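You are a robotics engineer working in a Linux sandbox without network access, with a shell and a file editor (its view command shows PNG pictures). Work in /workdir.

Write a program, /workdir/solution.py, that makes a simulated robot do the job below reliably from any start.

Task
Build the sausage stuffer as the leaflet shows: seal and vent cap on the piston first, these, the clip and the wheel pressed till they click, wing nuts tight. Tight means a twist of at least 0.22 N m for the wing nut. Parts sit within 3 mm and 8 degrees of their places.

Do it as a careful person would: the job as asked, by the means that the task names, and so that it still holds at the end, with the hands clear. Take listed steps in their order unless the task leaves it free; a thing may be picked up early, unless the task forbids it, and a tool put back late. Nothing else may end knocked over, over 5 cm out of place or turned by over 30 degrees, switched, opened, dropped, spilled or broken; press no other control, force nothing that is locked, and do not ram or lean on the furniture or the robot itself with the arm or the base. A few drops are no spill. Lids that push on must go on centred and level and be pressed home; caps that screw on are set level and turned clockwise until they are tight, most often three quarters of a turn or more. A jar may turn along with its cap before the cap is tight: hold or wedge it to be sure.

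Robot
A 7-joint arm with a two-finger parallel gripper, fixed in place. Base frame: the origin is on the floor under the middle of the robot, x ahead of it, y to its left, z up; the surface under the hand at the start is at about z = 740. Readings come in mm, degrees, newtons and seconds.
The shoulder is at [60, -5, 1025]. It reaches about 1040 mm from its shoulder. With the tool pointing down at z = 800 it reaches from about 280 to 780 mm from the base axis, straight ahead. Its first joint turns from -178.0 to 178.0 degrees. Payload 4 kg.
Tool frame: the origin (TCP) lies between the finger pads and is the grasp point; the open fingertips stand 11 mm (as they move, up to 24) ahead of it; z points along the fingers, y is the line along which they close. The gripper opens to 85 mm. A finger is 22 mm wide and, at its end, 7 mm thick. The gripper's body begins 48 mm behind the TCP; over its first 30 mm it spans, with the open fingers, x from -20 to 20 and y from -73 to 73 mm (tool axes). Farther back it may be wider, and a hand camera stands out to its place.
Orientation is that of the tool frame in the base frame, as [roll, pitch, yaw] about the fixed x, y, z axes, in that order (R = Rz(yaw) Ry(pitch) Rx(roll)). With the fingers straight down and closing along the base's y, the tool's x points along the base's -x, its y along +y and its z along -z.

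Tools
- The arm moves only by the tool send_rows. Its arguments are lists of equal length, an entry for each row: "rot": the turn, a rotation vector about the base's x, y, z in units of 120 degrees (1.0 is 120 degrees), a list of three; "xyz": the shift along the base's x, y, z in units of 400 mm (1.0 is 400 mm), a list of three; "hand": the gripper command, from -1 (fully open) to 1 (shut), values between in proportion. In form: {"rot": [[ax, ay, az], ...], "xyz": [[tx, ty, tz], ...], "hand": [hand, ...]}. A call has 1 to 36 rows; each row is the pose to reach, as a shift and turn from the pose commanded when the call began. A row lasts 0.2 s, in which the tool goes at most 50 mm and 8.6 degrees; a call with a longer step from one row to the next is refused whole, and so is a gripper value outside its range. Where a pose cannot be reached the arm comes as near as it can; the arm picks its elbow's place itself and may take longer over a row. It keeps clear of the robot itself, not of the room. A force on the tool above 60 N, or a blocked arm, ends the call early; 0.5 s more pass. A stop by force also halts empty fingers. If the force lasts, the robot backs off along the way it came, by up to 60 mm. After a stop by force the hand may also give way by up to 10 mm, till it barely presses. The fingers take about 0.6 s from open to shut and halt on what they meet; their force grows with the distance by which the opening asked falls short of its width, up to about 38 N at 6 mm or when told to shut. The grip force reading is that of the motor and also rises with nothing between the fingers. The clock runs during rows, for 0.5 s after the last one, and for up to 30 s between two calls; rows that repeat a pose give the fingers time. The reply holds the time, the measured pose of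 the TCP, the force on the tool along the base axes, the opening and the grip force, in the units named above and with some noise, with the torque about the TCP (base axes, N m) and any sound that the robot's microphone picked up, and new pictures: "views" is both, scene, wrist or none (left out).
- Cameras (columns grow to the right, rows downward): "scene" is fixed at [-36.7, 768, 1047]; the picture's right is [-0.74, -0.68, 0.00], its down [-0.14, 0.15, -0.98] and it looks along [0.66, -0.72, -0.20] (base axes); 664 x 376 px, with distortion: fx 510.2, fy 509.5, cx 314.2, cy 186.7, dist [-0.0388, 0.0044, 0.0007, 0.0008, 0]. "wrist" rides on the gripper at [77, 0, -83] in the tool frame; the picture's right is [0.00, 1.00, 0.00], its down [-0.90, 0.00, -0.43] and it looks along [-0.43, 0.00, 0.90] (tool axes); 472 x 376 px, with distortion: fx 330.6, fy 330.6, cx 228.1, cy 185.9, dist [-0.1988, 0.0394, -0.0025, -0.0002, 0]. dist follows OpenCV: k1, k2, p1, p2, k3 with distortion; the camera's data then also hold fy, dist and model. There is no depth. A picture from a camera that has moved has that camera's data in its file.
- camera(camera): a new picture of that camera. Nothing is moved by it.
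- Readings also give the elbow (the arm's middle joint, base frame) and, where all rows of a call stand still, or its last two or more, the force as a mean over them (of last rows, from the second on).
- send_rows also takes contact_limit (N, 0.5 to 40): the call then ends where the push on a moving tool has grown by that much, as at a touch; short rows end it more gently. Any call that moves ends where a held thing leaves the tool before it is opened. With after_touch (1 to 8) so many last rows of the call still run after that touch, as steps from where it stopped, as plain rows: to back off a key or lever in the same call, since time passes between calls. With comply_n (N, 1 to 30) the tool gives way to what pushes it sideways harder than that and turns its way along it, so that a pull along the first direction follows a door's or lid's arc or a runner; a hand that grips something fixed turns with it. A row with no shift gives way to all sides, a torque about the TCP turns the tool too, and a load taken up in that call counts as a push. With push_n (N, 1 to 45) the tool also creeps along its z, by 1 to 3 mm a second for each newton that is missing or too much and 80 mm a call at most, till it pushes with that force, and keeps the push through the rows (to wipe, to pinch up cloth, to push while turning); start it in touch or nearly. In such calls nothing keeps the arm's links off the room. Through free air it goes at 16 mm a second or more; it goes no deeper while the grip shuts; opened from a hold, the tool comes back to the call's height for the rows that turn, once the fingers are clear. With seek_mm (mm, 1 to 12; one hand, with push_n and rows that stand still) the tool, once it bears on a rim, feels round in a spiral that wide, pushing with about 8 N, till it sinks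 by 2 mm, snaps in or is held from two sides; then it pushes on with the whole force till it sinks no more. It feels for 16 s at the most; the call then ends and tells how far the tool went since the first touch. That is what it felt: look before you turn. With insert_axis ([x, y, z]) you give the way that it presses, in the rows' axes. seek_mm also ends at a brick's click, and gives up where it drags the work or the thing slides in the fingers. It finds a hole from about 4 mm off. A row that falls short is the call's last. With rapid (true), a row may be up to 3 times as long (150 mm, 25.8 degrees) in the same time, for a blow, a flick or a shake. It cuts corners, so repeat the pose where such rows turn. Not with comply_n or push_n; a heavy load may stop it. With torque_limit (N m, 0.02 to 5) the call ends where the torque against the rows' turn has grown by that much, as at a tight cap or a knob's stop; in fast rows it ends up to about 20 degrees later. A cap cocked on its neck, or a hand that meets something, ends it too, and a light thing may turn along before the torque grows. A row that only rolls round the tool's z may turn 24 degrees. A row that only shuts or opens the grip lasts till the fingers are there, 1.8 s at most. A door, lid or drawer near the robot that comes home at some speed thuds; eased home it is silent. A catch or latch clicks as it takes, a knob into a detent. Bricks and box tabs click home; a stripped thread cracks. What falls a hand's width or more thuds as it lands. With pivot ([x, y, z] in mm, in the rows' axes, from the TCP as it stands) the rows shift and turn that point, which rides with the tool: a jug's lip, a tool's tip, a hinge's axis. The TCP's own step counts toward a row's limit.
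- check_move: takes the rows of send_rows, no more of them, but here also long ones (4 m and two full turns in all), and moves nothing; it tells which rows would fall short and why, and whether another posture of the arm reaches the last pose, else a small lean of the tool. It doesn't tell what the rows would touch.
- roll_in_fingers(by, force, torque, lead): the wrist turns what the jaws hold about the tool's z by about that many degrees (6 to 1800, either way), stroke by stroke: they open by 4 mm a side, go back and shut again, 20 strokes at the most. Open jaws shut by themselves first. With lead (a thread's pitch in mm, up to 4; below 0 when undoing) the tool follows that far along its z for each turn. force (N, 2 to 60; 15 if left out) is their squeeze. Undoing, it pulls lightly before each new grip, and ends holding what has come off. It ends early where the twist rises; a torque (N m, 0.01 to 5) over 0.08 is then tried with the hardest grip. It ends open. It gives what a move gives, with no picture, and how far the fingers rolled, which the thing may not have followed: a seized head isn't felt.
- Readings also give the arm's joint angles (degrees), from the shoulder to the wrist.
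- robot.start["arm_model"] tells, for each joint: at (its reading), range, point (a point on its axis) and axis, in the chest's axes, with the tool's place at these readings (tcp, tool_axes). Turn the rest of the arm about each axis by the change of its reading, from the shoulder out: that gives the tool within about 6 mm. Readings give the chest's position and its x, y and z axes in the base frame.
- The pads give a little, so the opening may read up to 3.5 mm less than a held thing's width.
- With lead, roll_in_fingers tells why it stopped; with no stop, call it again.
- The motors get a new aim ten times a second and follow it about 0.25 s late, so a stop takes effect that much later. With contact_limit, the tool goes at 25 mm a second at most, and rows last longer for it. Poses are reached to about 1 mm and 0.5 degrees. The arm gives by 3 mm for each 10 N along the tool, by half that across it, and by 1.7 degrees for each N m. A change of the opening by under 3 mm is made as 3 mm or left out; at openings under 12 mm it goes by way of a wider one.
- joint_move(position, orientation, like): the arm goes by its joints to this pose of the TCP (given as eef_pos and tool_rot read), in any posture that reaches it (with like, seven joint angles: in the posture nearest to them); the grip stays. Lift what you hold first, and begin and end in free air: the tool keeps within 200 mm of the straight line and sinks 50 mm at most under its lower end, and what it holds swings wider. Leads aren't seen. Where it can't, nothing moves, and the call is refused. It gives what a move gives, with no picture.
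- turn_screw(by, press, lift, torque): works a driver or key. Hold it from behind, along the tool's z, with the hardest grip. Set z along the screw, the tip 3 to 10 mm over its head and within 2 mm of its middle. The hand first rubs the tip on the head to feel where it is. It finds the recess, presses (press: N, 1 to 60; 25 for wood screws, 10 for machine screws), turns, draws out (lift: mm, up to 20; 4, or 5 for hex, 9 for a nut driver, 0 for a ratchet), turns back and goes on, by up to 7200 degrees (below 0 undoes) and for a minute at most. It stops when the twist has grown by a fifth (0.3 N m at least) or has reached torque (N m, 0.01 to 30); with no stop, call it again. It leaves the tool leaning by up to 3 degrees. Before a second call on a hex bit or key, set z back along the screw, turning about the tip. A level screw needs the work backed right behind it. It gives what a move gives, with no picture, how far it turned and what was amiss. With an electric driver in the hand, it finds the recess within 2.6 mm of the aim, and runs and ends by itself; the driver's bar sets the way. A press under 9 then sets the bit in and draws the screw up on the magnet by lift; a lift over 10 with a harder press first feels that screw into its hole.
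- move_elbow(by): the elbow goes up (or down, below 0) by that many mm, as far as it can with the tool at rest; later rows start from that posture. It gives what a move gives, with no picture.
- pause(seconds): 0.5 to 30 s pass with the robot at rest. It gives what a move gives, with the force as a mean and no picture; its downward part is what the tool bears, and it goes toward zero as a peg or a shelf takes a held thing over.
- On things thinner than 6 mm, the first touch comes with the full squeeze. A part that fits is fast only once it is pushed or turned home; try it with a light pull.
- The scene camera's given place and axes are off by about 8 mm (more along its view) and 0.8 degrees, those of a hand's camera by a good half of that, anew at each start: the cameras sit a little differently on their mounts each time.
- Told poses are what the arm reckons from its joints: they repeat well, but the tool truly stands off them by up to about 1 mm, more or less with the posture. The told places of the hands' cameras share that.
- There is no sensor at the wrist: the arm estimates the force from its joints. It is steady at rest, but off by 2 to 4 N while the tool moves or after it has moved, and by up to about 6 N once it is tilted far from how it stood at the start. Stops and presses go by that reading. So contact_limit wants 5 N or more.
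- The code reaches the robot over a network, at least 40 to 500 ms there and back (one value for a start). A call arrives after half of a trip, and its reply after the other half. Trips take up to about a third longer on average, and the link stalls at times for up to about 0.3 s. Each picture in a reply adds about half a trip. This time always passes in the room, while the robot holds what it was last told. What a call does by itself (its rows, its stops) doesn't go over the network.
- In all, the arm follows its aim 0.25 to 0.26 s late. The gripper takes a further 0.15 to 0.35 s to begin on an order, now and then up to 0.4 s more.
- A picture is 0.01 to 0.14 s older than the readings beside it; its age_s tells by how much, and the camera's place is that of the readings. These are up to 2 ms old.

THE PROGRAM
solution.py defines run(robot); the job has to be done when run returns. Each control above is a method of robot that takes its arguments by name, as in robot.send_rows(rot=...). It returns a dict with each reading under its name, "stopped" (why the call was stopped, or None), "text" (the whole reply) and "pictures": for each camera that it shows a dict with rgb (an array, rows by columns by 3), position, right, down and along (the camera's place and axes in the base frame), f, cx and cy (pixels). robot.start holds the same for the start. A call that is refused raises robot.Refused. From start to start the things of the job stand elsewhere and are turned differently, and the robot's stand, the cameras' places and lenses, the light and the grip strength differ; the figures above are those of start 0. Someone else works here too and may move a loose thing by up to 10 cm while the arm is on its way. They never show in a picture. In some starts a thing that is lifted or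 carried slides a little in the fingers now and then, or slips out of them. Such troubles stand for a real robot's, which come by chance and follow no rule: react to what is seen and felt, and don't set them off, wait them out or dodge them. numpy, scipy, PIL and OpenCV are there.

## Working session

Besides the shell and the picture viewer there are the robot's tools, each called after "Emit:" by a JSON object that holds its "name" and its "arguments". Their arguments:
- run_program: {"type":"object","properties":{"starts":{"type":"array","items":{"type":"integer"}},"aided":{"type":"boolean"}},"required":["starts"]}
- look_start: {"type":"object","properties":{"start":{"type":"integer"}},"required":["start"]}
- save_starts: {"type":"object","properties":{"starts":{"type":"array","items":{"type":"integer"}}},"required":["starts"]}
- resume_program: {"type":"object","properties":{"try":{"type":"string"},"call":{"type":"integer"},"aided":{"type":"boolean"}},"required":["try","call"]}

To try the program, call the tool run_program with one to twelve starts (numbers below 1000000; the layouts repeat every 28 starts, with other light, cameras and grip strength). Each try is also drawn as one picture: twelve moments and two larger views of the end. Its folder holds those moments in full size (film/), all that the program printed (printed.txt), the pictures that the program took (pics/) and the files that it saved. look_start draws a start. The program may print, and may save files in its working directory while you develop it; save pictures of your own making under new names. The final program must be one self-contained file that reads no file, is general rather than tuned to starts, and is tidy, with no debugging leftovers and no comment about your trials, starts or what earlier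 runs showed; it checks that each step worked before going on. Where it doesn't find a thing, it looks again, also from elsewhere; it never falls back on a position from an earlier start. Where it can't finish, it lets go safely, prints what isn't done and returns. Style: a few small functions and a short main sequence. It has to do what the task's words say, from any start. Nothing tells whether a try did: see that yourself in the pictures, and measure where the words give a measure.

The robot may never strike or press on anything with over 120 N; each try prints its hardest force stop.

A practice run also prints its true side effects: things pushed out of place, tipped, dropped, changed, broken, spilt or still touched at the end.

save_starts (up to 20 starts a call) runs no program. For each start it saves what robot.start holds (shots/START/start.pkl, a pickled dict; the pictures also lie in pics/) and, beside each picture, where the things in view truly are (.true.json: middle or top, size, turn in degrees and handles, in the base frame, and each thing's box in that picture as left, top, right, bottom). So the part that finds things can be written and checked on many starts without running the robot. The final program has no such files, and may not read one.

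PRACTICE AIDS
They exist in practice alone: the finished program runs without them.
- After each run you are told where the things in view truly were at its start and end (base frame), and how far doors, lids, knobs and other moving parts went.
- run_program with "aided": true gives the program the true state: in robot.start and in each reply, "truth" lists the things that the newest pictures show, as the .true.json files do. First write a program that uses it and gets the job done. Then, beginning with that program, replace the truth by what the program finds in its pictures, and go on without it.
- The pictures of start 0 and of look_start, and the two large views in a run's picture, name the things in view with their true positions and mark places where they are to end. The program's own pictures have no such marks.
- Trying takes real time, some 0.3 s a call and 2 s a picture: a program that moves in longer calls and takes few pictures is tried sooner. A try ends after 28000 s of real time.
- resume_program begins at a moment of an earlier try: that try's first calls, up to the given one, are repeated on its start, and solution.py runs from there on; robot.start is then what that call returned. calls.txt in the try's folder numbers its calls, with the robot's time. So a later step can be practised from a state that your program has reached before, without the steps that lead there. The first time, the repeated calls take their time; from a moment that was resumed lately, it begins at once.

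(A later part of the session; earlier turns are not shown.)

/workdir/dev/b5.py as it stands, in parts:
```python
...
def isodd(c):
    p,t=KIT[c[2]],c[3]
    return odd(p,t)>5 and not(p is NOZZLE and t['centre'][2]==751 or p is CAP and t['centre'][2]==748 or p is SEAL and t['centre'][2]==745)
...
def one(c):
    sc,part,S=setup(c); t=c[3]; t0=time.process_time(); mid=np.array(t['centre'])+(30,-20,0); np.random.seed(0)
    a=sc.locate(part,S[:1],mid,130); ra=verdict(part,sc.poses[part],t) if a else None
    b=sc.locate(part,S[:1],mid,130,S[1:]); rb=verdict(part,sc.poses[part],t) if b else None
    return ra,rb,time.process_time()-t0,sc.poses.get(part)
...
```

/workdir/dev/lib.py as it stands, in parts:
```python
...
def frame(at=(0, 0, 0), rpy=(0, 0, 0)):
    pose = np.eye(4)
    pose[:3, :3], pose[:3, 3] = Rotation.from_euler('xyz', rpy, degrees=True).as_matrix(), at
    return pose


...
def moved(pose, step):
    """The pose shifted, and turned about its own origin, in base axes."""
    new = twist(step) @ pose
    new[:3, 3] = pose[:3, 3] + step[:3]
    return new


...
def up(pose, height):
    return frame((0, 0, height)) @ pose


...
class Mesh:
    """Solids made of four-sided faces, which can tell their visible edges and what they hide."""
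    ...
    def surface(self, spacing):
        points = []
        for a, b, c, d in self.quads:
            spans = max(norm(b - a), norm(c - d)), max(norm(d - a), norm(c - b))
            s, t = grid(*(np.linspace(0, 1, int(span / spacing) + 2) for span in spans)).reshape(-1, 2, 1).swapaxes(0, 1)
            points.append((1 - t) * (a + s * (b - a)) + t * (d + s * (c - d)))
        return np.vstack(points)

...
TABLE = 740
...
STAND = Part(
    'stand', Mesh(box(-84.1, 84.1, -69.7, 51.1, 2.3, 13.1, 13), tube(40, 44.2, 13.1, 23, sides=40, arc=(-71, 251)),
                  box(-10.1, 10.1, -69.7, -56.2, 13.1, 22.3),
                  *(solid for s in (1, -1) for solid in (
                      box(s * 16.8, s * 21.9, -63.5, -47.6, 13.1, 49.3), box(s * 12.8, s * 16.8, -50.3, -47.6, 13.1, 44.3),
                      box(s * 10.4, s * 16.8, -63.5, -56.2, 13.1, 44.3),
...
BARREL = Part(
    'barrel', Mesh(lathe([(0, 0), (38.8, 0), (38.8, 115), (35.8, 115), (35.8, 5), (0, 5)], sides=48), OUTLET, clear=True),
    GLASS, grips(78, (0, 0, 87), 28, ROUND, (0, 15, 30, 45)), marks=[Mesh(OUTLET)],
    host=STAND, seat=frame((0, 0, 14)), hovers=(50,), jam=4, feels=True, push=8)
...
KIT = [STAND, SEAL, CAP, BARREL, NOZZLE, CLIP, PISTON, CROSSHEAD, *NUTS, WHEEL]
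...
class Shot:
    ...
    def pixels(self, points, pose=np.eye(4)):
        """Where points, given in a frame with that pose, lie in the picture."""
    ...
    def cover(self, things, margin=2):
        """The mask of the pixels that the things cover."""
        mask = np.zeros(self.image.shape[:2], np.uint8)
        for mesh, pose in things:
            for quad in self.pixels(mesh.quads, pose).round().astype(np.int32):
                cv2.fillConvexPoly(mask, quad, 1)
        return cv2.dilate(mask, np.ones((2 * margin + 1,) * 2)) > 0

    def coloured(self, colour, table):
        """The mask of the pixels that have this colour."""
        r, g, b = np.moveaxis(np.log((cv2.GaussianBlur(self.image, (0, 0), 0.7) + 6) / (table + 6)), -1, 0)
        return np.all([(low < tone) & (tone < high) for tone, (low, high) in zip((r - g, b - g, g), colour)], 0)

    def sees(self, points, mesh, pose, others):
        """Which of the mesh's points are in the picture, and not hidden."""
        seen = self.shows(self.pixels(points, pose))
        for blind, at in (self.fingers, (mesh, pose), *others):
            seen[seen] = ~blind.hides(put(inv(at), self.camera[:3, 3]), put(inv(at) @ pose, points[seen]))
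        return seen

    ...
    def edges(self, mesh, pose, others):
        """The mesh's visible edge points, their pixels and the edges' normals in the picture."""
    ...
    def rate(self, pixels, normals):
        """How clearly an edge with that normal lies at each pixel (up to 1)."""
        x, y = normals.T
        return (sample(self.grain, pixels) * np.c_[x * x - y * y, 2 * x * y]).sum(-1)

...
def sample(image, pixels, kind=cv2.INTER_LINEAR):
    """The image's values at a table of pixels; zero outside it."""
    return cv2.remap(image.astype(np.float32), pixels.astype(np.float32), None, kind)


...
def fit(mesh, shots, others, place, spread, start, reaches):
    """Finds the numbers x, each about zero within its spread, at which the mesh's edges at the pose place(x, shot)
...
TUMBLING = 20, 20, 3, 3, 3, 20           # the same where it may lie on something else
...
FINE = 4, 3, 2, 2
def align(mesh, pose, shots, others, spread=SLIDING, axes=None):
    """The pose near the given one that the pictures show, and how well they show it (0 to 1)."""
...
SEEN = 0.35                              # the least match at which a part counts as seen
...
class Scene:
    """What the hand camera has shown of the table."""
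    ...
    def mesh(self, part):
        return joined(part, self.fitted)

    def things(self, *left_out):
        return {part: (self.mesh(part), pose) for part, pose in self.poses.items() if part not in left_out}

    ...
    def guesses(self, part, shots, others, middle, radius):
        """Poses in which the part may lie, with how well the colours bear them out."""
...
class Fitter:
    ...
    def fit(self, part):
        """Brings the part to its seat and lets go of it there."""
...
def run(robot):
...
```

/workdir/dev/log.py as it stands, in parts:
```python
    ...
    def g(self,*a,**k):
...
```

```bash
cd /workdir; cat src/g_scene.py
```

```text
# ---------------------------------------------------------------- keeping track of the parts

FAN = [(460, -15), (460, 10), (460, 35), (460, 58), (700, 50), (700, 33), (700, 16), (700, -1), (700, -18)]
STAND_VIEWS = [(290, 90, 20), (290, 0, 0), (250, 0, 55), (250, -60, 45), (290, -90, 20)]
SEEN = 0.35                              # the least match at which a part counts as seen
VIVID = SEAL, CAP, CLIP, WHEEL           # the parts whose colour sets them off from what they sit on


class Scene:
    """What the hand camera has shown of the table."""

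    def __init__(self, arm):
        self.arm, self.mount, self.table = arm, np.eye(4), None
        self.clutter = np.full(CELLS, TABLE, np.float32)
        self.poses, self.fitted = {}, ()                     # of the loose parts; the parts that sit on their hosts
        self.upset = set()                                   # the parts that may have fallen over

    def mesh(self, part):
        return joined(part, self.fitted)

    def things(self, *left_out):
        return {part: (self.mesh(part), pose) for part, pose in self.poses.items() if part not in left_out}

    def room(self, *left_out, fixed=()):
        return Room(self.clutter, self.things(*left_out), set(KIT) - {STAND, *fixed})

    def middle(self, part):
        return np.minimum(put(self.poses[part], part.mesh.bounds.mean(0)), (np.inf, np.inf, TABLE + 25))

    def fall(self, part):
        """How the part has fallen over, if it has."""
        ways = rests(part)
        return max(ways, key=lambda fall: ways[fall][2, :3] @ self.poses[part][2, :3])

    def ready(self, part):
        """Tells whether the part lies flat on the table in its usual rest."""
        return norm(self.poses[part][2] - up(part.rest, TABLE)[2]) < 0.1

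    def hemmed(self, part, stand):
        """Tells whether the hand could not get at the part once the stuffer, at that pose, is built up to it."""
        room = Room(self.clutter, {STAND: (joined(STAND, tuple(KIT[1:KIT.index(part)])), stand)}, ())
        return np.isinf(room.gripping(part, self.poses[part], [*part.grips, *part.spares]).min())

    def shoot(self):
        shot = Shot(self.arm.picture(), self.arm.pose, self.arm.gap)
        shot.camera = shot.camera @ self.mount
        return shot

    def look(self, target, distance, yaw, tilt):
        self.arm.rise()
        self.arm.grip(OPEN)
        self.arm.travel(viewpoint(self.room(), target, distance, yaw, tilt))
        return self.shoot()

    def sweep(self, offset):
        """Pictures from high above, all over the table."""
        self.arm.rise()
        self.arm.grip(OPEN)
        shots = []
        for radius, angle in FAN:
            below = frame((*SHOULDER[:2], TABLE), (0, 0, angle + offset)) @ frame((radius, 0, 0))
            self.arm.travel(below @ hand(0, 25) @ frame(-LENS - LENS_AXIS * 430))
            shots.append(self.shoot())
        return shots

    def adjust(self, shots):
        """Corrects the camera's place, in these and all later pictures, by what they show of the stand."""
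        self.poses[STAND], error, match = calibrate(self.poses[STAND], shots)
        if match < 0.4:
            raise Trouble('the stand is not seen clearly')
        self.mount = self.mount @ error
        for shot in shots:
            shot.camera = shot.camera @ error

    def begin(self, attempt):
        """Finds the stand, sets the camera right by it, and finds the other parts."""
        shots = self.sweep(4 * attempt)
        self.table, self.poses = table_colour(shots), {}
        self.poses[STAND] = max((calibrate(pose, shots) for pose, _ in spot(STAND, STAND.rest, shots, [], self.table)),
                                key=lambda found: found[2])[0]
        self.adjust(shots)
        self.survey(shots)
        self.adjust(shots + [self.look(put(self.poses[STAND], (0, -10, 60)), *view) for view in STAND_VIEWS])

    def survey(self, shots):
        """Finds the loose parts anew, and what else is on the table."""
        self.poses = {STAND: self.poses[STAND]}
        for part in BARREL, PISTON, CROSSHEAD, SEAL, WHEEL, NOZZLE, CLIP, CAP, *NUTS:
            if part not in self.fitted:
                self.locate(part, shots, self.poses[STAND][:3, 3], 520)
        self.clutter = chart(shots, self.things().values(), self.table)

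    def guesses(self, part, shots, others, middle, radius):
        """Poses in which the part may lie, with how well the colours bear them out."""
        for rest in rests(part).values() if part in self.upset - {SEAL} else [part.rest]:
            for pose, fill in spot(part, rest, shots, others, self.table, middle, radius):
                if fill > 0.4 and self.clutter[cells(pose[None, :2, 3])] >= TABLE:
                    yield pose, fill
        if part is STAND:
            yield self.poses[STAND], 0.6

    def locate(self, part, shots, middle, radius, sides=()):
        """Searches pictures from above for the part, around the middle; tells whether it is there.
        With pictures from the sides, it can also be found lying askew on something else."""
        upset, others, found = part in self.upset, self.things(part), []
        if upset and part.colour is not STAND.colour:
            others[STAND] = Mesh(*self.mesh(STAND).solids[1:]), self.poses[STAND]            # it may lie on the stand's plate
        for start, fill in self.guesses(part, shots, others.values(), middle, radius):
            for lift, spread in [(0, SLIDING), (7, TUMBLING)][:1 + bool(sides)]:
                pose, match = align(self.mesh(part), up(start, lift), [*shots, *sides], others.values(), spread)
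                if match > SEEN and fill + match > 0.9:
                    found.append((match + fill / (3 if upset else 1) - 0.1 * bool(lift), up(pose, 1.5 * bool(lift))))
        if found:
            self.poses[part] = max(found, key=lambda entry: entry[0])[1]
        return bool(found)

    def refine(self, part, shots, spread=SLIDING):
        pose, match = align(self.mesh(part), self.poses[part], shots, self.things(part).values(), spread)
        if match < SEEN:
            raise Trouble(f'the {part.name} is not where it was')
        self.poses[part] = pose

    def aim(self, part, shot):
        """Corrects the pose of the part's host by a close picture, paying no heed to what towers over the seat."""
        host, top = part.host, part.seat[2, 3] + part.hovers[0] + 20
        mesh = joined(host, tuple(other for other in self.fitted if put(other.seat, other.mesh.bounds)[:, 2].max() < top))
        pose, match = align(mesh, self.poses[host], [shot], self.things(host).values(), (3, 3, 0, 0, 0, 3 if host.marks else 0.5))
        if match < 0.25:
            raise Trouble(f'the {host.name} is not where it was')
        self.poses[host] = pose

    def glimpse(self, part):
        """Close pictures of the part, if it is still at or near its last known place; more if it may have fallen."""
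        for distance in (400 if part is STAND else 230, 400) * (part in self.poses):
            shot = self.look(middle := self.middle(part), distance, 0, 30)
            if not self.locate(part, [shot], middle, 130):
                continue
            if part not in self.upset - {STAND}:
                return [shot]
            sides = [self.look(self.middle(part), 220, *view) for view in ((-60, 55), (60, 55), (0, -5))]
            if self.locate(part, [shot], middle, 130, sides):
                return [shot, *sides]

    def find(self, part):
        """Takes a close look at the part, searching the table for it if need be."""
        if not (shots := self.glimpse(part)):
            self.upset.add(part)
            self.survey(self.sweep(np.random.uniform(-8, 8)))
            if not (shots := self.glimpse(part)):
                raise Trouble(f'the {part.name} is nowhere to be seen')
        if part is BARREL and part in self.upset:
            self.upend(shots)
        if self.ready(part) and (part.marks or part is CAP):
            self.face(part, shots[0])

    def register(self, part, shots):
        """Shifts the pictures' cameras so that all of them agree on where the part is."""
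        for shot in shots:
            pose, _ = align(self.mesh(part), self.poses[part], [shot], self.things(part).values(), (4, 4, 0, 0, 0, 0))
            shot.camera = self.poses[part] @ inv(pose) @ shot.camera
        return shots

    def upend(self, shots):
        """Tells the barrel's ends apart and, if it stands on one, finds its outlet."""
        pose, other = ends(BARREL, self.poses[BARREL])
        if np.median([pallor(other, shot) - pallor(pose, shot) for shot in shots]) > 0.18 * pose[2, 2]:
            self.poses[BARREL] = pose = other
        if abs(pose[2, 2]) > 0.7:
            self.poses[BARREL] = orient(BARREL, pose, self.register(BARREL, shots), self.things(BARREL).values())

    def face(self, part, shot):
        """Finds out, from two more pictures, which way a round part or the cap faces."""
        middle = put(self.poses[part], (0, 0, 8))
        if part is CAP:
            yaw = (heading(*self.poses[part][:, 2]) - heading(*middle - SHOULDER) + 90) % 180 - 90
            shots = self.register(part, [shot] + [self.look(middle, 170, yaw, tilt) for tilt in (-15, 65)])
            self.poses[part] = max(ends(part, self.poses[part]), key=lambda pose: hollow(pose, shots))
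        else:
            shots = self.register(part, [shot] + [self.look(middle, 250, 0, tilt) for tilt in (-10, 60)])
            self.poses[part] = orient(part, self.poses[part], shots, self.things(part).values())
        self.refine(part, shots, (2, 2, 0, 0, 0, 3))

    def unfit(self, part):
        self.fitted = tuple(other for other in self.fitted if other is not part)

    def confirm(self, part, seat):
        """Tells whether the part is seen on that seat: from where the hand is, or else from elsewhere."""
        self.unfit(part)
        loose = dict(self.poses)
        self.poses[part] = pose = up(self.poses[part.host], part.short) @ seat
        for view in (None, (230, 0, 40), (230, 50, 15)):
            shot = self.look(put(pose, part.mesh.corners.mean(0)), *view) if view else self.shoot()
            others = self.things(part).values()
            found, match = align(self.mesh(part), pose, [shot], others, (1, 1, 5, 1, 1, 5))
            fill = shot.fill(shot.coloured(part.colour, self.table), part.mesh, found, others)
            if match > 0.3 and fill > 0.4 if part in VIVID else match > 0.48:
                self.fitted += (part,)
                del self.poses[part]
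                return True
        self.poses = loose
```

```bash
cd /workdir; cat src/h_fitter.py src/i_main.py; cat dev/b5.py dev/bench4.py; ps aux | grep b5.py | head
```

```text
# ---------------------------------------------------------------- handling the parts

NUDGES = [(0, 0), (0, 0), (0.7, 0), (-0.7, 0), (0, 0.7), (0, -0.7), (1.5, 0), (-1.5, 0), (0, 1.5), (0, -1.5)]
TIGHT = 0.45                             # N m: what the task asks for, and a margin for the noise of the reading


class Fitter:
    """Carries the parts to their seats and fastens them."""

    def __init__(self, robot):
        self.arm = Arm(robot)
        self.scene = Scene(self.arm)
        self.part = self.held = self.origin = None           # the part in hand, its pose there, and where it was taken
        self.seats, self.clicks = {}, 0                      # the seats that parts were brought to; the clicks of earlier parts
        self.nudges = {part: cycle(NUDGES) for part in KIT}

    def take(self, part, grip):
        """Shuts the fingers on the part, and returns its pose in the tool frame."""
        arm, scene = self.arm, self.scene
        arm.rise()
        arm.grip(grip.width + SLACK)
        arm.travel(up(scene.poses[part] @ grip.pose, 50))
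        scene.refine(part, [scene.shoot()], (20, 20, 0, 0, 0, 1 if part.marks else 10))
        goal = scene.poses[part] @ grip.pose
        arm.move(up(goal, 12), contact_limit=12)
        arm.settle(goal, contact_limit=10)
        arm.grip(grip.width - grip.play - 8)
        if not (grip.soft or -3.5 - grip.play < arm.gap - grip.width < 3.5):
            raise Trouble(f'the fingers missed the {part.name}')
        return twist(change(frame(), inv(arm.pose) @ goal) * (1, 0, 1, 0, 1, 0)) @ inv(grip.pose)

    def pick(self, part, grip):
        self.held = self.take(part, grip)
        self.part, self.origin = part, self.scene.poses[part]
        self.arm.load, self.arm.soft = put(self.held, part.mesh.bounds), grip.soft

    def sight(self):
        """Checks whether the part has slid in the fingers, and returns the picture."""
        shot, mesh = self.scene.shoot(), self.scene.mesh(self.part)
        pose, match = align(mesh, shot.tool @ self.held, [shot], [], SLIPPING, shot.tool)
        points, pixels, _ = shot.edges(mesh, shot.tool @ self.held, [])
        slid = norm(shot.pixels(points, pose) - pixels, axis=1).mean() > 2.5
        if match < (0.45 if slid else 0.25):
            raise Trouble(f'the {self.part.name} has shifted in the fingers')
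        self.held = moved(self.held, change(self.held, inv(shot.tool) @ pose) * (slid, 1, slid, slid, slid, slid))
        if self.part is BARREL:
            self.held = self.held @ inv(pose) @ orient(BARREL, pose, [shot], [], (0, *np.arange(-10, 10.1, 0.5)), least=3)
        self.scene.poses[self.part] = shot.tool @ self.held
        return shot

    def release(self):
        self.part = self.arm.load = None
        self.arm.grip(self.arm.gap + 10)
        self.arm.move(up(self.arm.pose, 50))

    def set_down(self, pose):
        self.arm.travel(up(pose @ inv(self.held), 14))
        self.arm.lower(17)
        self.arm.shift((0, 0, 0.7, 0, 0, 0))
        self.scene.poses[self.part] = pose
        self.release()

    def recover(self):
        """Puts back what the hand holds, or notes where it fell, and gets clear."""
        if self.arm.load is not None:
            part = self.part
            self.set_down(self.origin)
            self.seats.pop(part, None)
        elif self.part:
            self.scene.poses[self.part] = frame((*self.arm.pose[:2, 3], TABLE)) @ self.part.rest
            self.scene.upset.add(self.part)
            self.part = None
        else:
            self.arm.grip(self.arm.gap + 10)
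        self.arm.rise()

    def shelve(self, part, use=None, waiting=()):
        """Moves the part to a free place, lying so that use(room, pose) is low; or else what keeps the hand from it."""
        room, rest, grips = self.scene.room(part, fixed=waiting), part.rest, [*part.grips, *part.spares]
        if fall := self.scene.fall(part):
            if room.gripping(part, self.scene.poses[part], fall.turns).min() < BLOCKED:
                rest, grips, use = fall.onto, fall.turns, lambda room, pose: 0
            else:
                rest, grips, use = fall.rest, fall.holds, lambda room, pose: room.gripping(part, pose, fall.turns).min()
        if np.isinf(room.gripping(part, self.scene.poses[part], grips)).all():
            grips = [*grips, *pinches(part, self.scene.poses[part])]
        costs = room.gripping(part, self.scene.poses[part], grips)
        if costs.min() >= BLOCKED:
            grip = cheapest(grips, costs, f'the {part.name} cannot be gripped')
            return self.clear(room.hits(reach_of(self.scene.poses[part] @ grip.pose, grip.width + SLACK)), *waiting, part)
        grips, costs = zip(*((grip, cost) for grip, cost in zip(grips, costs) if cost < BLOCKED))
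        use = use or (lambda room, pose: room.gripping(part, pose, part.grips).min())
        options = []
        for point in islice(room.spots(part, rest, put(within_reach(self.scene.poses[STAND]), (0, -25, 0))), 10):
            for pose in (frame(point, (0, 0, yaw)) @ rest for yaw in ROUND):
                if (later := use(room, pose)) < BLOCKED:
                    totals = 2 * later + room.gripping(part, pose, grips) + costs
                    options += [(totals.min(), pose, grips[totals.argmin()])] * bool(totals.min() < BLOCKED)
            if any(option[0] < 5 for option in options):
                break
        _, pose, grip = cheapest(options, [option[0] for option in options], f'there is no place for the {part.name}')
        self.pick(part, grip)
        self.set_down(pose)

    def clear(self, blockers, *waiting):
        """Moves the first of these parts out of the way."""
        self.scene.find(blockers[0])
        self.shelve(blockers[0], waiting=waiting)

    def right(self, part):
        """Finds the part and, if it has fallen over or onto something, puts it right."""
        for _ in range(7):
            self.scene.find(part)
            if self.scene.ready(part):
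                return
            self.shelve(part)
        raise Trouble(f'the {part.name} keeps lying the wrong way')

    def draw_stand(self, attempt):
        """Slides the stand toward the robot if the hand cannot work straight down on it, and makes room around it."""
        scene = self.scene
        if attempt:
            scene.find(STAND)
        for _ in range(10):
            start, room = scene.poses[STAND], scene.room(STAND)
            step = change(start, end := within_reach(start))
            if hemmed := [part for part in scene.things(STAND) if scene.hemmed(part, end)]:
                self.clear(hemmed)
                continue
            if norm(step) < 1:
                return
            costs = scene.room().gripping(STAND, start, STAND.grips) + room.gripping(STAND, end, STAND.grips)
            grip = cheapest(STAND.grips, costs, 'the stand cannot be gripped')
            body = np.vstack([STAND.mesh.surface(3), reach_of(grip.pose, grip.width + SLACK)])
            swept = np.vstack([put(moved(start, step * share), body) for share in np.linspace(0, 1 + 10 / norm(step), 8)])
            if blockers := [part for part in room.hits(swept) if part]:
                self.clear(blockers)
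                continue
            self.take(STAND, grip)
            self.arm.move(moved(self.arm.pose, step), pace=5)
            self.release()
            scene.poses[STAND] = end
            scene.find(STAND)
        raise Trouble('there is still no room to work')

    def fetch(self, part):
        """Picks the part up with a grip that can seat it, making room first if need be; returns its seat."""
        scene, host = self.scene, part.host
        for _ in range(7):
            if host is not STAND:
                self.right(host)
            self.right(part)
            room = scene.room(part, fixed=[host])
            seating = room.seating(part, scene.poses[host])
            costs = seating + room.gripping(part, scene.poses[part], part.grips)
            if costs.min() < BLOCKED:
                way, grip = np.unravel_index(costs.argmin(), costs.shape)
                self.pick(part, part.grips[grip])
                return seats(part)[way]
            if seating.min() < BLOCKED:
                self.shelve(part, lambda room, pose: (seating + room.gripping(part, pose, part.grips)).min())
            elif host is not STAND:
                self.shelve(host, lambda room, pose: room.seating(SEAL, pose).min() + room.seating(CAP, pose).min())
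            else:
                seat, grip = cheapest(list(product(seats(part), part.grips)), seating.ravel(), 'its seat is out of reach')
                self.clear(room.hits(reach_of(up(scene.poses[host], part.short) @ seat @ grip.pose, grip.width + 10)))
        raise Trouble('there is no room to take it')

    def insert(self, part, seat):
        """Lines the held part up over its seat and lowers it in; returns the force reading in free air."""
        arm, scene = self.arm, self.scene

        def goal(height, nudge=(0, 0)):
            return scene.poses[part.host] @ frame((*nudge, height)) @ seat @ inv(self.held)
        arm.travel(goal(part.hovers[0]))
        self.seats[part] = seat
        for attempt, nudge in zip(range(8), self.nudges[part]):
            for height in part.hovers[-1 if attempt else 0:]:
                arm.move(goal(height))
                scene.aim(part, self.sight())
            arm.settle(goal(height, nudge), self.held[:3, 3])
            free = arm.force
            arm.lower(height - part.short + 5)
            arm.bear(8 if part.feels else 3, free)
            if part.feels and change(goal(0), arm.pose)[2] > part.jam:
                arm.feel()
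            if change(goal(0), arm.pose)[2] < part.jam:
                return free
            arm.move(up(arm.pose, 8))
        raise Trouble('it does not go in')

    def fit(self, part):
        """Brings the part to its seat and lets go of it there."""
        arm = self.arm
        self.seats.pop(part, None)
        free = self.insert(part, self.fetch(part))
        arm.load = None
        if part.push and not self.clicked():
            arm.bear(part.push, free)
        if part.short:
            arm.move(up(arm.pose, 1.5))
        else:
            arm.bear(1, free)
        self.release()

    def clicked(self):
        return self.arm.clicks > self.clicks

    def tamp(self, part):
        """Presses on the seated part with the fingertips until it clicks."""
        arm, scene, host = self.arm, self.scene, part.host
        press = cheapest(part.tamps, scene.room(fixed=KIT).tamping(part, scene.poses[host]), 'there is no room to press it')

        def goal(height):
            return up(scene.poses[host] @ part.seat @ press.pose, height)
        arm.rise()
        arm.grip(press.width)
        arm.travel(goal(35))
        scene.aim(part, scene.shoot())
        arm.settle(goal(9))
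        free = arm.force
        arm.lower(13)
        arm.bear(34, free)
        arm.move(goal(35))

    def flip_seal(self):
        """Takes the seal off the piston and turns it over. Its sides look alike, but it only clicks with one of them up."""
        scene = self.scene
        scene.unfit(SEAL)
        room, poses = scene.room(), [ends(SEAL, scene.poses[PISTON] @ seat)[1] for seat in seats(SEAL)]
        scene.poses[SEAL] = min(poses, key=lambda pose: room.gripping(SEAL, pose, FLIP.turns).min())
        self.shelve(SEAL, waiting=[PISTON])
        del self.seats[SEAL]

    def tighten(self, nut):
        """Turns the nut down its stud, half a turn at a stroke, until it is tight."""
        arm, scene, grip = self.arm, self.scene, nut.grips[0]
        arm.grip(46)
        arm.travel(up(scene.poses[STAND] @ self.seats[nut] @ grip.pose, 40))
        scene.aim(nut, scene.shoot())
        hold, snug = up(scene.poses[STAND] @ self.seats[nut] @ grip.pose, 1), False
        arm.move(hold)
        for _ in range(24):
            arm.turn(-180 * ((160 - arm.angles[6]) // 180), 20)
            arm.move(hold @ spin(heading(*(inv(hold) @ arm.pose)[:, 0])))
            free = arm.torque
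            arm.grip(grip.width - 8)
            if arm.gap < grip.width - 4:
                raise Trouble('the fingers missed it')
            if snug and arm.wring(free + TIGHT):
                arm.grip(46)
                return arm.move(up(arm.pose, 50))
            snug = arm.turn(min(180, arm.angles[6] + 160), 8, torque_limit=TIGHT)
            hold[:2, 3] = (hold[:2, 3] + arm.pose[:2, 3]) / 2        # the stud is midway between a stroke's ends
            arm.grip(46)
        raise Trouble('it does not get tight')

    def mount(self, part, attempt):
        """Seats the part, unless it already sits there, and fastens it."""
        if attempt:
            self.right(part.host)
        else:
            self.clicks = self.arm.clicks
        if not (part in self.seats and self.scene.confirm(part, self.seats[part])):
            self.fit(part)
            if not self.scene.confirm(part, self.seats[part]):
                raise Trouble('it is not on its seat')
        if part.tamps and not self.clicked():
            self.tamp(part)
            if not self.clicked():
                if part is SEAL and part in self.scene.upset:
                    self.flip_seal()
                raise Trouble('it has not clicked')
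        if part in NUTS:
            self.tighten(part)


# ---------------------------------------------------------------- the job

def persist(fitter, name, step):
    """Tries a step a few times, getting clear after each failure; tells whether it worked."""
    for attempt in range(8):
        try:
            if attempt:
                fitter.recover()
            step(attempt)
            return True
        except (Trouble, fitter.arm.robot.Refused) as trouble:
            print(f'Trying to {name}: {trouble}.')
    return False


def run(robot):
    fitter = Fitter(robot)
    steps = [(f'fit the {part.name}', partial(fitter.mount, part)) for part in KIT[1:]]
    steps.insert(2, ('bring the stand within reach', fitter.draw_stand))
    steps.insert(0, ('find the parts', fitter.scene.begin))
    while steps and persist(fitter, *steps[0]):
        del steps[0]
    persist(fitter, 'get clear', lambda attempt: fitter.recover())
    print('Not done: ' + ', '.join(name for name, _ in steps) + '.' if steps else 'The sausage stuffer is built.')
# b5.py [patch] [odd|all] [names]: the four-view search
from bench4 import *
import warnings; warnings.filterwarnings('ignore')
from multiprocessing import Pool
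exec(open(sys.argv[1]).read()) if len(sys.argv)>1 and sys.argv[1]!='-' else 0
C=[(f.split('/')[-2],*c) for f in sorted(glob.glob('/workdir/runs/05*/cases.pkl')) for c in pickle.load(open(f,'rb')) if c[2]]
C+=[c[:4] for j,c in enumerate(pickle.load(open('/workdir/tmp/sets4.pkl','rb'))) if c[3]['centre'][2]>700 and (odd(KIT[c[2]],c[3])>5 or j%4==0)]
def isodd(c):
    p,t=KIT[c[2]],c[3]
    return odd(p,t)>5 and not(p is NOZZLE and t['centre'][2]==751 or p is CAP and t['centre'][2]==748 or p is SEAL and t['centre'][2]==745)
if len(sys.argv)>2 and sys.argv[2]!='all': C=[c for c in C if isodd(c)==(sys.argv[2]=='odd')]
if len(sys.argv)>3: C=[c for c in C if KIT[c[2]].name in sys.argv[3].split(',')]
def setup(c):
    run,i,k,t=c; M=metas(run); sc=scene(run,M[i]); part=KIT[k]; sc.upset.add(part); sc.poses.pop(part,None); return sc,part,[shot_of(run,m) for m in M[i:i+4]]
def verdict(part,pose,t):
    e,d=judge(part,pose,t)
    if part is NOZZLE and t['tilt']==90 and d>70: d=abs(d-82)
    if part is BARREL: e=max(0,e-9)
    return e,d
def one(c):
    sc,part,S=setup(c); t=c[3]; t0=time.process_time(); mid=np.array(t['centre'])+(30,-20,0); np.random.seed(0)
    a=sc.locate(part,S[:1],mid,130); ra=verdict(part,sc.poses[part],t) if a else None
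    b=sc.locate(part,S[:1],mid,130,S[1:]); rb=verdict(part,sc.poses[part],t) if b else None
    return ra,rb,time.process_time()-t0,sc.poses.get(part)
if __name__=='__main__':
    cv2.setNumThreads(1); R=Pool(2).map(one,C,1); n=[0,0,0,0]; ims=[]
    for c,(ra,rb,dt,pose) in zip(C,R):
        ok=rb is not None and rb[0]<4 and rb[1]<10; n[0]+=ok; n[1]+=rb is None; n[2]+=rb is not None and not ok; n[3]+=ra is None or ra[0]>40
        if not ok or ra is None or ra[0]>40:
            print(c[0][1:].replace('_start','/'),c[1],KIT[c[2]].name,c[3]['centre'][2],c[3]['tilt'],ra and vec(ra,0),rb and vec(rb,0))
            if not ok:
                sc,part,S=setup(c)
                for s in S[0],S[1]: ims.append(crop(s,np.array(c[3]['centre']),95,1,overlay(s,[(sc.mesh(part),pose)] if pose is not None else [],scale=1)))
    print('right/none/wrong/first-missed',n,'cpu %.1f max %.1f'%(np.mean([r[2] for r in R]),max(r[2] for r in R)))
    if ims: tile(ims[:48],8)
# four-view searches from the logged runs
from bench import *
import re
def sets():
    out=[]
    for f in sorted(glob.glob('/workdir/runs/0[4-9]*/log.txt')+glob.glob('/workdir/runs/039*/log.txt')):
        run=f.split('/')[-2]
        if not os.path.exists(f.replace('log.txt','meta.pkl')): continue
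        L=[l for l in open(f).read().split('\n') if not l[12:].strip().startswith(('.','REFUSED'))]; M=None; seen=set()
        for l,l2 in zip(L,L[1:]):
            if 'locate' in l and 'est-true' in l and 'locate' in l2 and l2.split()[3]==l.split()[3]:
                M=M or metas(run); ns=[m['n'] for m in M]; i,j=ns.index(int(l.split()[0])),ns.index(int(l2.split()[0]))
                if j!=i+3: continue
                name=re.search(r'locate ([a-z ]+\d?) ',l).group(1).strip(); part=NUTS[int(name[-1])] if 'nut' in name else [p for p in KIT if p.name==name][0]
                v=list(map(float,re.search(r'\[(.*?)\]',l).group(1).replace('|','').split())); first=frame(v[:3],v[3:]); c=put(first,part.mesh.bounds.mean(0))
                ts=[t for t in M[i]['truth'] if t['name']==TRUE_NAME[part.name]]
                if not ts or part is STAND: continue
                t=min(ts,key=lambda t:norm(c-t['centre'])); key=(name,tuple(np.round(np.array(t['centre'])/5)),t['tilt'])
                if key in seen: continue
                seen.add(key); out.append((run,i,KIT.index(part),t,first))
    return out
def odd(part,t):
    return min(abs(np.degrees(np.arccos(r[2,2]))-t['tilt'])+abs(put(r,part.mesh.bounds.mean(0))[2]+TABLE-t['centre'][2]) for r in [*rests(part).values()])
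if __name__=='__main__':
    S=sets(); pickle.dump(S,open('/workdir/tmp/sets4.pkl','wb')); print(len(S))
    for q,(run,i,k,t,first) in enumerate(S):
        if odd(KIT[k],t)>5: print(q,run,i,KIT[k].name,vec(t['centre'],0),t['tilt'],'odd %.0f'%odd(KIT[k],t),vec(judge(KIT[k],first,t),0))
agent    12022  0.0  0.0   4320  2664 ?        S    04:37   0:00 grep b5.py
```

```bash
cd /workdir; cat dev/bench.py dev/meta.py | head -80; cat dev/drop3.py; cat /tmp/bash_jobs.1000/48dfc3be868a/stdout
```

```text
# fallen parts: cases from the logged runs
from meta import *
import lib
def cases(runs):
    out=[]
    for run in runs:
        M=metas(run); seen={}
        for i,m in enumerate(M):
            for k in m['upset']:
                part=KIT[k]
                if k in m['fitted'] or m['part']==k or part is STAND or m['gap']<80: continue
                ts=[t for t in m['truth'] if t['name']==TRUE_NAME[part.name] and 735<t['centre'][2]<850]
                if part in NUTS:
                    o=NUTS[1-NUTS.index(part)]; ko=KIT.index(o)
                    if ko in m['poses']: ts=[t for t in ts if norm(m['poses'][ko][:2,3]-t['centre'][:2])>20]
                    if len(ts)!=1: continue
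                if not ts: continue
                t=ts[0]; s=shot_of(run,m); c=np.array(t['centre']); u=s.pixels(c)
                tilt=np.degrees(np.arccos(-s.camera[2,2]))
                if abs(u[0]-228)>150 or not 50<u[1]<250 or tilt>42: continue
                key=(k,tuple(np.round(c/6)),round(t['tilt']/10))
                if seen.get(key,0)>=2: continue
                seen[key]=seen.get(key,0)+1; out.append((run,i,k,t))
    return out
def scene(run,m):
    sc=Scene(None); sc.table=m['table']; sc.poses={KIT[k]:T for k,T in m['poses'].items()}; sc.fitted=tuple(KIT[k] for k in m['fitted']); sc.upset={KIT[k] for k in m['upset']}
    return sc
def judge(part,pose,t):
    e=norm(put(pose,part.mesh.bounds.mean(0))-t['centre']); tilt=np.degrees(np.arccos(np.clip(pose[2,2],-1,1))); d=abs(tilt-t['tilt'])
    if part in (SEAL,BARREL,CAP): d=min(d,abs(180-tilt-t['tilt']))
    if part is PISTON and e>8: e=min(e,norm(put(pose,(0,0,82))-t['centre']))
    return e,d
if __name__=='__main__':
    runs=sorted(os.path.basename(os.path.dirname(f)) for f in glob.glob('/workdir/runs/04[0-9]*/meta.pkl')+glob.glob('/workdir/runs/039*/meta.pkl'))
    C=cases(runs); pickle.dump(C,open('/workdir/tmp/cases.pkl','wb'))
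    from collections import Counter
    print(len(C),sorted(Counter((KIT[k].name,int(round(t['tilt']/10)*10)) for _,_,k,t in C).items()))
from lib import *
import glob,os
def metas(run):
    return pickle.load(open('/workdir/runs/%s/meta.pkl'%run,'rb'))
def shot_of(run,m):
    fs=sorted(glob.glob('/workdir/runs/%s/pics/*_wrist.json'%run)); 
    if run not in IDX: IDX[run]={tuple(json.load(open(f))['position']):f for f in fs}
    f=IDX[run][tuple(m['pic']['position'])].replace('.json','.png')
    s=Shot(dict(m['pic'],rgb=cv2.imread(f)[:,:,::-1].copy()),m['tool'],m['gap']); s.camera=s.camera@m['mount']; return s
IDX={}
def crop(s,point,half=30,scale=4,im=None):
    u=s.pixels(point).round().astype(int); im=s.picture['rgb'][:,:,::-1] if im is None else im
    c=np.pad(im,((half,half),(half,half),(0,0)))[u[1]:u[1]+2*half,u[0]:u[0]+2*half]
    return cv2.resize(c,None,fx=scale,fy=scale,interpolation=cv2.INTER_CUBIC)


# ======== let go of loose parts just above other things, to practise finding them askew
def truth_of(part,near):
    c=[t for t in CTX['truth'] or [] if t['name']==TRUE_NAME[part.name]]
    return min(c,key=lambda t:norm(near[:2]-t['centre'][:2])) if c else None
def run(robot):
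    RNG=np.random.default_rng(SEED+int(robot.start['eef_pos'][0]*10+robot.start['truth'][0]['centre'][1]))
    f=Fitter(Counted(robot)); sc,arm=f.scene,f.arm; sc.begin(0); cases=[]
    bowls=[np.array(t['centre']) for m in CTX['meta'] for t in m['truth'] if 'tier' in t['name'] or 'bowl' in t['name']]
    try:
      for k in RNG.permutation(WHICH)[:COUNT]:
        part=KIT[k]; log('=====',part.name); whys=[]
        try:
            f.right(part); gs=[*part.grips]; room=sc.room(part); costs=room.gripping(part,sc.poses[part],gs)
            if costs.min()>=BLOCKED: gs=[*part.spares]; costs=room.gripping(part,sc.poses[part],gs)
            if not len(costs) or costs.min()>=BLOCKED: print(part.name,'no grip'); continue
            grip=gs[costs.argmin()]
            for _ in range(400):
                u=RNG.random(); size=norm(part.mesh.bounds[:,:2],axis=1).max()
                if u<.6: on='stand'; at=put(sc.poses[STAND],(RNG.uniform(-90,90),RNG.uniform(-80,60),0))
                elif u<.7 and bowls: on='bowl'; at=bowls[RNG.integers(len(bowls))]+np.r_[RNG.normal(0,25,2),0]
                else:
                    o=[p for p in (PISTON,CROSSHEAD,WHEEL,NOZZLE,CLIP,SEAL) if p in sc.poses and p is not part]; o=o[RNG.integers(len(o))]; on=o.name; at=sc.middle(o)+np.r_[RNG.normal(0,size/2.5,2),0]
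                pose=frame((*at[:2],TABLE+RNG.uniform(35,70)),(0,0,RNG.uniform(0,360)))@part.rest
                if room.gripping(part,pose,[grip]).min()<BLOCKED and not room.hits(put(up(pose,-4),part.mesh.surface(3))): break
            else: print(part.name,'no place'); continue
            f.pick(part,grip); arm.travel(pose@inv(f.held)); arm.load=None; arm.grip(arm.gap+12); arm.move(up(arm.pose,50))
        except Trouble as e: print(part.name,'not taken',e); f.recover(); continue
        log('DROPPED',brief(part),fmt(arm.pose)); f.recover(); sc.look(sc.middle(part),400,0,30); t=truth_of(part,at); n=CTX['n']
        if not t or t['centre'][2]<700: print(part.name,'gone'); sc.poses.pop(part); continue
        first='on %s tilt %s %s'%(on,t['tilt'],vec(t['centre'],0))
        if not RECOVER:
            mid=np.minimum(np.array(t['centre'])+RNG.normal(0,8,3),(1e9,1e9,TABLE+25)); i=len(CTX['meta'])
            for view in (230,0,30),(220,-60,55),(220,60,55),(220,0,-5): sc.look(mid,*view)
            cases.append((i,int(k),truth_of(part,at))); pickle.dump(cases,open('cases.pkl','wb')); print(part.name,first,end='; ')
            sc.poses.pop(part); x,y=(np.array(t['centre'][:2])-CORNER).astype(int); sc.clutter[x-15:x+15,y-15:y+15]=t['foot_top_z'][1]; continue
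        for attempt in range(3):
            try: f.recover(); f.right(part); break
            except (Trouble,robot.Refused) as e: whys.append(str(e))
        else: f.recover(); whys.insert(0,'LOST')
        t=truth_of(part,sc.middle(part) if part in sc.poses else at)
        print(part.name,n,first,'->',t and (t['tilt'],t['centre'][2]),CTX['n']-n,'calls',whys or '')
    except Enough: print('cut')
SEED=1; LIMIT=2600; WHICH=[1,2,4,5,7,8,10]; COUNT=6; RECOVER=0
```

```bash
cd /workdir; cat > dev/p_cem.py <<'EOF'
def tumble(mesh, pose, shots, others, masks):
    """Lifts and tilts the pose at random, and keeps to what puts the mesh on its colour and edges in all the pictures."""
    centre = mesh.surface(2).mean(0)
    points = np.random.permutation(mesh.surface(2))[:120] - centre
    pose, spread = up(pose @ frame(centre), 6), np.array([8, 8, 8, 16, 16, 16.])
    for k in range(NIT):
        steps = np.random.normal(0, spread, (400, 6))
        turns = Rotation.from_rotvec(steps[:, 3:], degrees=True).as_matrix() @ pose[:3, :3]
        def placed(points):
            return points @ turns.swapaxes(1, 2) + (pose[:3, 3] + steps[:, :3])[:, None]
        merit = np.minimum(placed(points)[..., 2].min(1) - TABLE + 2, 0) / 5
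        for shot, mask in zip(shots, masks):
            seen = shot.sees(points + centre, mesh, pose @ frame(-centre), others) if SEES else slice(None)
            if len(points[seen]): merit += sample(mask, shot.pixels(placed(points[seen]))).mean(1)
            if k >= K0:
                marks, _, normals = shot.edges(mesh, pose @ frame(-centre), others)
                if len(marks): merit += WE*shot.rate(shot.pixels(placed(marks[::2] - centre)), normals[::2]).sum(1)/(len(marks)/2+5)
        best = steps[merit.argsort()[-30:]]
        pose, spread = moved(pose, best.mean(0)), 0.5*spread+0.5*best.std(0)
    return pose @ frame(-centre)
NIT=12; K0=3; WE=1; SEES=0; BAR=0.9; NT=4
def locate(self, part, shots, middle, radius, sides=()):
    upset, others, found = part in self.upset, self.things(part), []
    if upset and part.colour is not STAND.colour:
        others[STAND] = Mesh(*self.mesh(STAND).solids[1:]), self.poses[STAND]
    G=sorted(self.guesses(part, shots, others.values(), middle, radius),key=lambda g:-g[1]); mesh=self.mesh(part); views=[*shots,*sides]
    for start, fill in G:
        pose, match = align(mesh, start, views, others.values())
        if match > SEEN and fill + match > 0.9: found.append((match + fill / (3 if upset else 1), pose))
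    if sides and part is not BARREL:
        masks=[]
        for s in views:
            own=s.coloured(part.colour,self.table); cov=s.cover([s.fingers,*others.values()])
            masks.append(cv2.GaussianBlur(np.float32(np.where(cov,0.5*own+0.25,own)),(0,0),1))
        for start,fill in G[:NT]:
            pose,match=align(mesh,tumble(mesh,start,views,others.values(),masks),views,others.values(),TUMBLING)
            if match > SEEN and fill + match > 0.9: found.append((match + fill / 3 -0.1, up(pose,1.5)))
    if found: self.poses[part] = max(found, key=lambda entry: entry[0])[1]
    return bool(found)
Scene.locate=locate
EOF
sleep 200; cat /tmp/bash_jobs.1000/48dfc3be868a/stdout
```

```text
(no output)
```

```bash
cd /workdir; kill -- -$(cat /tmp/bash_jobs.1000/48dfc3be868a/pid); export OMP_NUM_THREADS=1 OPENBLAS_NUM_THREADS=1; cd dev; python3 - <<'EOF'
import sys; sys.argv=['b5.py','-','all']
exec(open('b5.py').read().split("if __name__")[0])
from collections import Counter
print(len(C),Counter((KIT[c[2]].name,bool(isodd(c))) for c in C))
import cProfile,pstats
c=[c for c in C if isodd(c)][0]; print(c[:3],c[3]['tilt'])
cProfile.run('r=one(c)','/tmp/prof'); print(r[:3]); pstats.Stats('/tmp/prof').sort_stats('tottime').print_stats(12)
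EOF
```

```text
87 Counter({('wing nut', False): 19, ('vent cap', False): 10, ('nozzle', False): 7, ('seal', True): 7, ('clip', False): 6, ('barrel', False): 6, ('crosshead', False): 5, ('wheel', False): 5, ('seal', False): 5, ('wing nut', True): 4, ('clip', True): 2, ('vent cap', True): 2, ('wheel', True): 2, ('crosshead', True): 2, ('piston', False): 2, ('barrel', True): 2, ('nozzle', True): 1})
('051_start0', 24, 8) 0
((np.float64(14.660750026271057), np.float64(0.0)), (np.float64(0.5656022401556547), np.float64(0.4456544171655224)), 34.82972624200001)
Mon Dec 28 04:42:19 2026    /tmp/prof

         15172022 function calls (15172012 primitive calls) in 34.291 seconds

   Ordered by: internal time
   List reduced from 335 to 12 due to restriction <12>

   ncalls  tottime  percall  cumtime  percall filename:lineno(function)
    21152    8.356    0.000   13.129    0.001 /workdir/dev/lib.py:549(pixels)
   138380    4.825    0.000    4.825    0.000 {method 'reduce' of 'numpy.ufunc' objects}
    92180    3.756    0.000    3.766    0.000 /workdir/dev/lib.py:44(put)
      420    3.512    0.008   25.515    0.061 /workdir/dev/lib.py:629(scan)
    33220    1.731    0.000    7.234    0.000 /workdir/dev/lib.py:140(hides)
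     6548    1.049    0.000    1.049    0.000 {remap}
   386398    0.881    0.000    0.881    0.000 {method 'astype' of 'numpy.ndarray' objects}
     1260    0.574    0.000    5.762    0.005 /workdir/dev/lib.py:605(rate)
      576    0.570    0.001    0.570    0.001 {filter2D}
```

```bash
cd /workdir; cat > dev/p_cem.py <<'EOF'
def tumble(mesh, pose, shots, others, masks):
    """Lifts and tilts the pose at random, and keeps to what puts the mesh on its colour and edges in all the pictures."""
    centre = mesh.surface(2).mean(0)
    points = np.random.permutation(mesh.surface(2))[:120] - centre
    pose, spread = up(pose @ frame(centre), 6), np.array([8, 8, 8, 16, 16, 16.])
    for k in range(NIT):
        steps = np.random.normal(0, spread, (400, 6))
        turns = Rotation.from_rotvec(steps[:, 3:], degrees=True).as_matrix() @ pose[:3, :3]
        def placed(points):
            return points @ turns.swapaxes(1, 2) + (pose[:3, 3] + steps[:, :3])[:, None]
        merit = np.minimum(placed(points)[..., 2].min(1) - TABLE + 2, 0) / 5
        for shot, mask in zip(shots, masks):
            seen = shot.sees(points + centre, mesh, pose @ frame(-centre), others) if SEES else slice(None)
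            if len(points[seen]): merit += sample(mask, shot.pixels(placed(points[seen]))).mean(1)
            if k >= K0:
                marks, _, normals = shot.edges(mesh, pose @ frame(-centre), others)
                if len(marks): merit += WE*shot.rate(shot.pixels(placed(marks[::2] - centre)), normals[::2]).sum(1)/(len(marks)/2+5)
        best = steps[merit.argsort()[-30:]]
        pose, spread = moved(pose, best.mean(0)), 0.5*spread+0.5*best.std(0)
    return pose @ frame(-centre)
NIT=12; K0=3; WE=1; SEES=0; BAR=0.9; NT=5; DBG=[]
def polish(mesh,pose,shots,others):
    x,match=fit(mesh,shots,others,lambda x,shot:moved(pose,x),(5,5,5,8,8,8),np.zeros(6),(6,)+FINE)
    return moved(pose,x),match
def locate(self, part, shots, middle, radius, sides=()):
    upset, others, found = part in self.upset, self.things(part), []
    if upset and part.colour is not STAND.colour:
        others[STAND] = Mesh(*self.mesh(STAND).solids[1:]), self.poses[STAND]
    G=sorted(self.guesses(part, shots, others.values(), middle, radius),key=lambda g:-g[1]); mesh=self.mesh(part); views=[*shots,*sides]
    F=[(*align(mesh, start, shots, others.values()),fill) for start, fill in G]
    F.sort(key=lambda e:-e[1]-e[2]/3)
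    if sides: F=[(*align(mesh,pose,views,others.values()),fill) for pose,_,fill in F[:NT]]
    for pose,match,fill in F:
        DBG.append(('flat',pose,match,fill))
        if match > SEEN and fill + match > 0.9: found.append((match + fill / (3 if upset else 1), pose))
    if sides and part is not BARREL:
        masks=[]
        for s in views:
            own=s.coloured(part.colour,self.table); cov=s.cover([s.fingers,*others.values()])
            masks.append(cv2.GaussianBlur(np.float32(np.where(cov,0.5*own+0.25,own)),(0,0),1))
        for start,fill in G[:NT]:
            pose,match=polish(mesh,tumble(mesh,start,views,others.values(),masks),views,others.values())
            DBG.append(('cem',pose,match,fill))
            if match > SEEN and fill + match > 0.9: found.append((match + fill / 3 -0.1, up(pose,1.5)))
    if found: self.poses[part] = max(found, key=lambda entry: entry[0])[1]
    return bool(found)
Scene.locate=locate
EOF
export OMP_NUM_THREADS=1 OPENBLAS_NUM_THREADS=1; cd dev; time python3 b5.py p_cem.py odd
```

```text
51/0 24 wing nut 764.0 0 (15 0) (15 0)
51/14 33 vent cap 765.0 157 None None
51/14 47 seal 764.0 16 None (1 0)
51/21 17 wing nut 764.0 0 (160 98) None
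51/21 41 wheel 770.0 37 None None
51/4 47 vent cap 773.0 89 None None
51/9 24 wing nut 764.0 0 None None
51/9 45 crosshead 779.0 24 (29 156) (18 132)
40/0 172 crosshead 759.0 7 (9 173) (18 167)
45/1 79 barrel 808.0 107 None None
right/none/wrong/first-missed [np.int64(13), 6, 3, np.int64(7)] cpu 2.8 max 6.8
real	0m32.192s
user	1m2.215s
sys	0m0.753s
```

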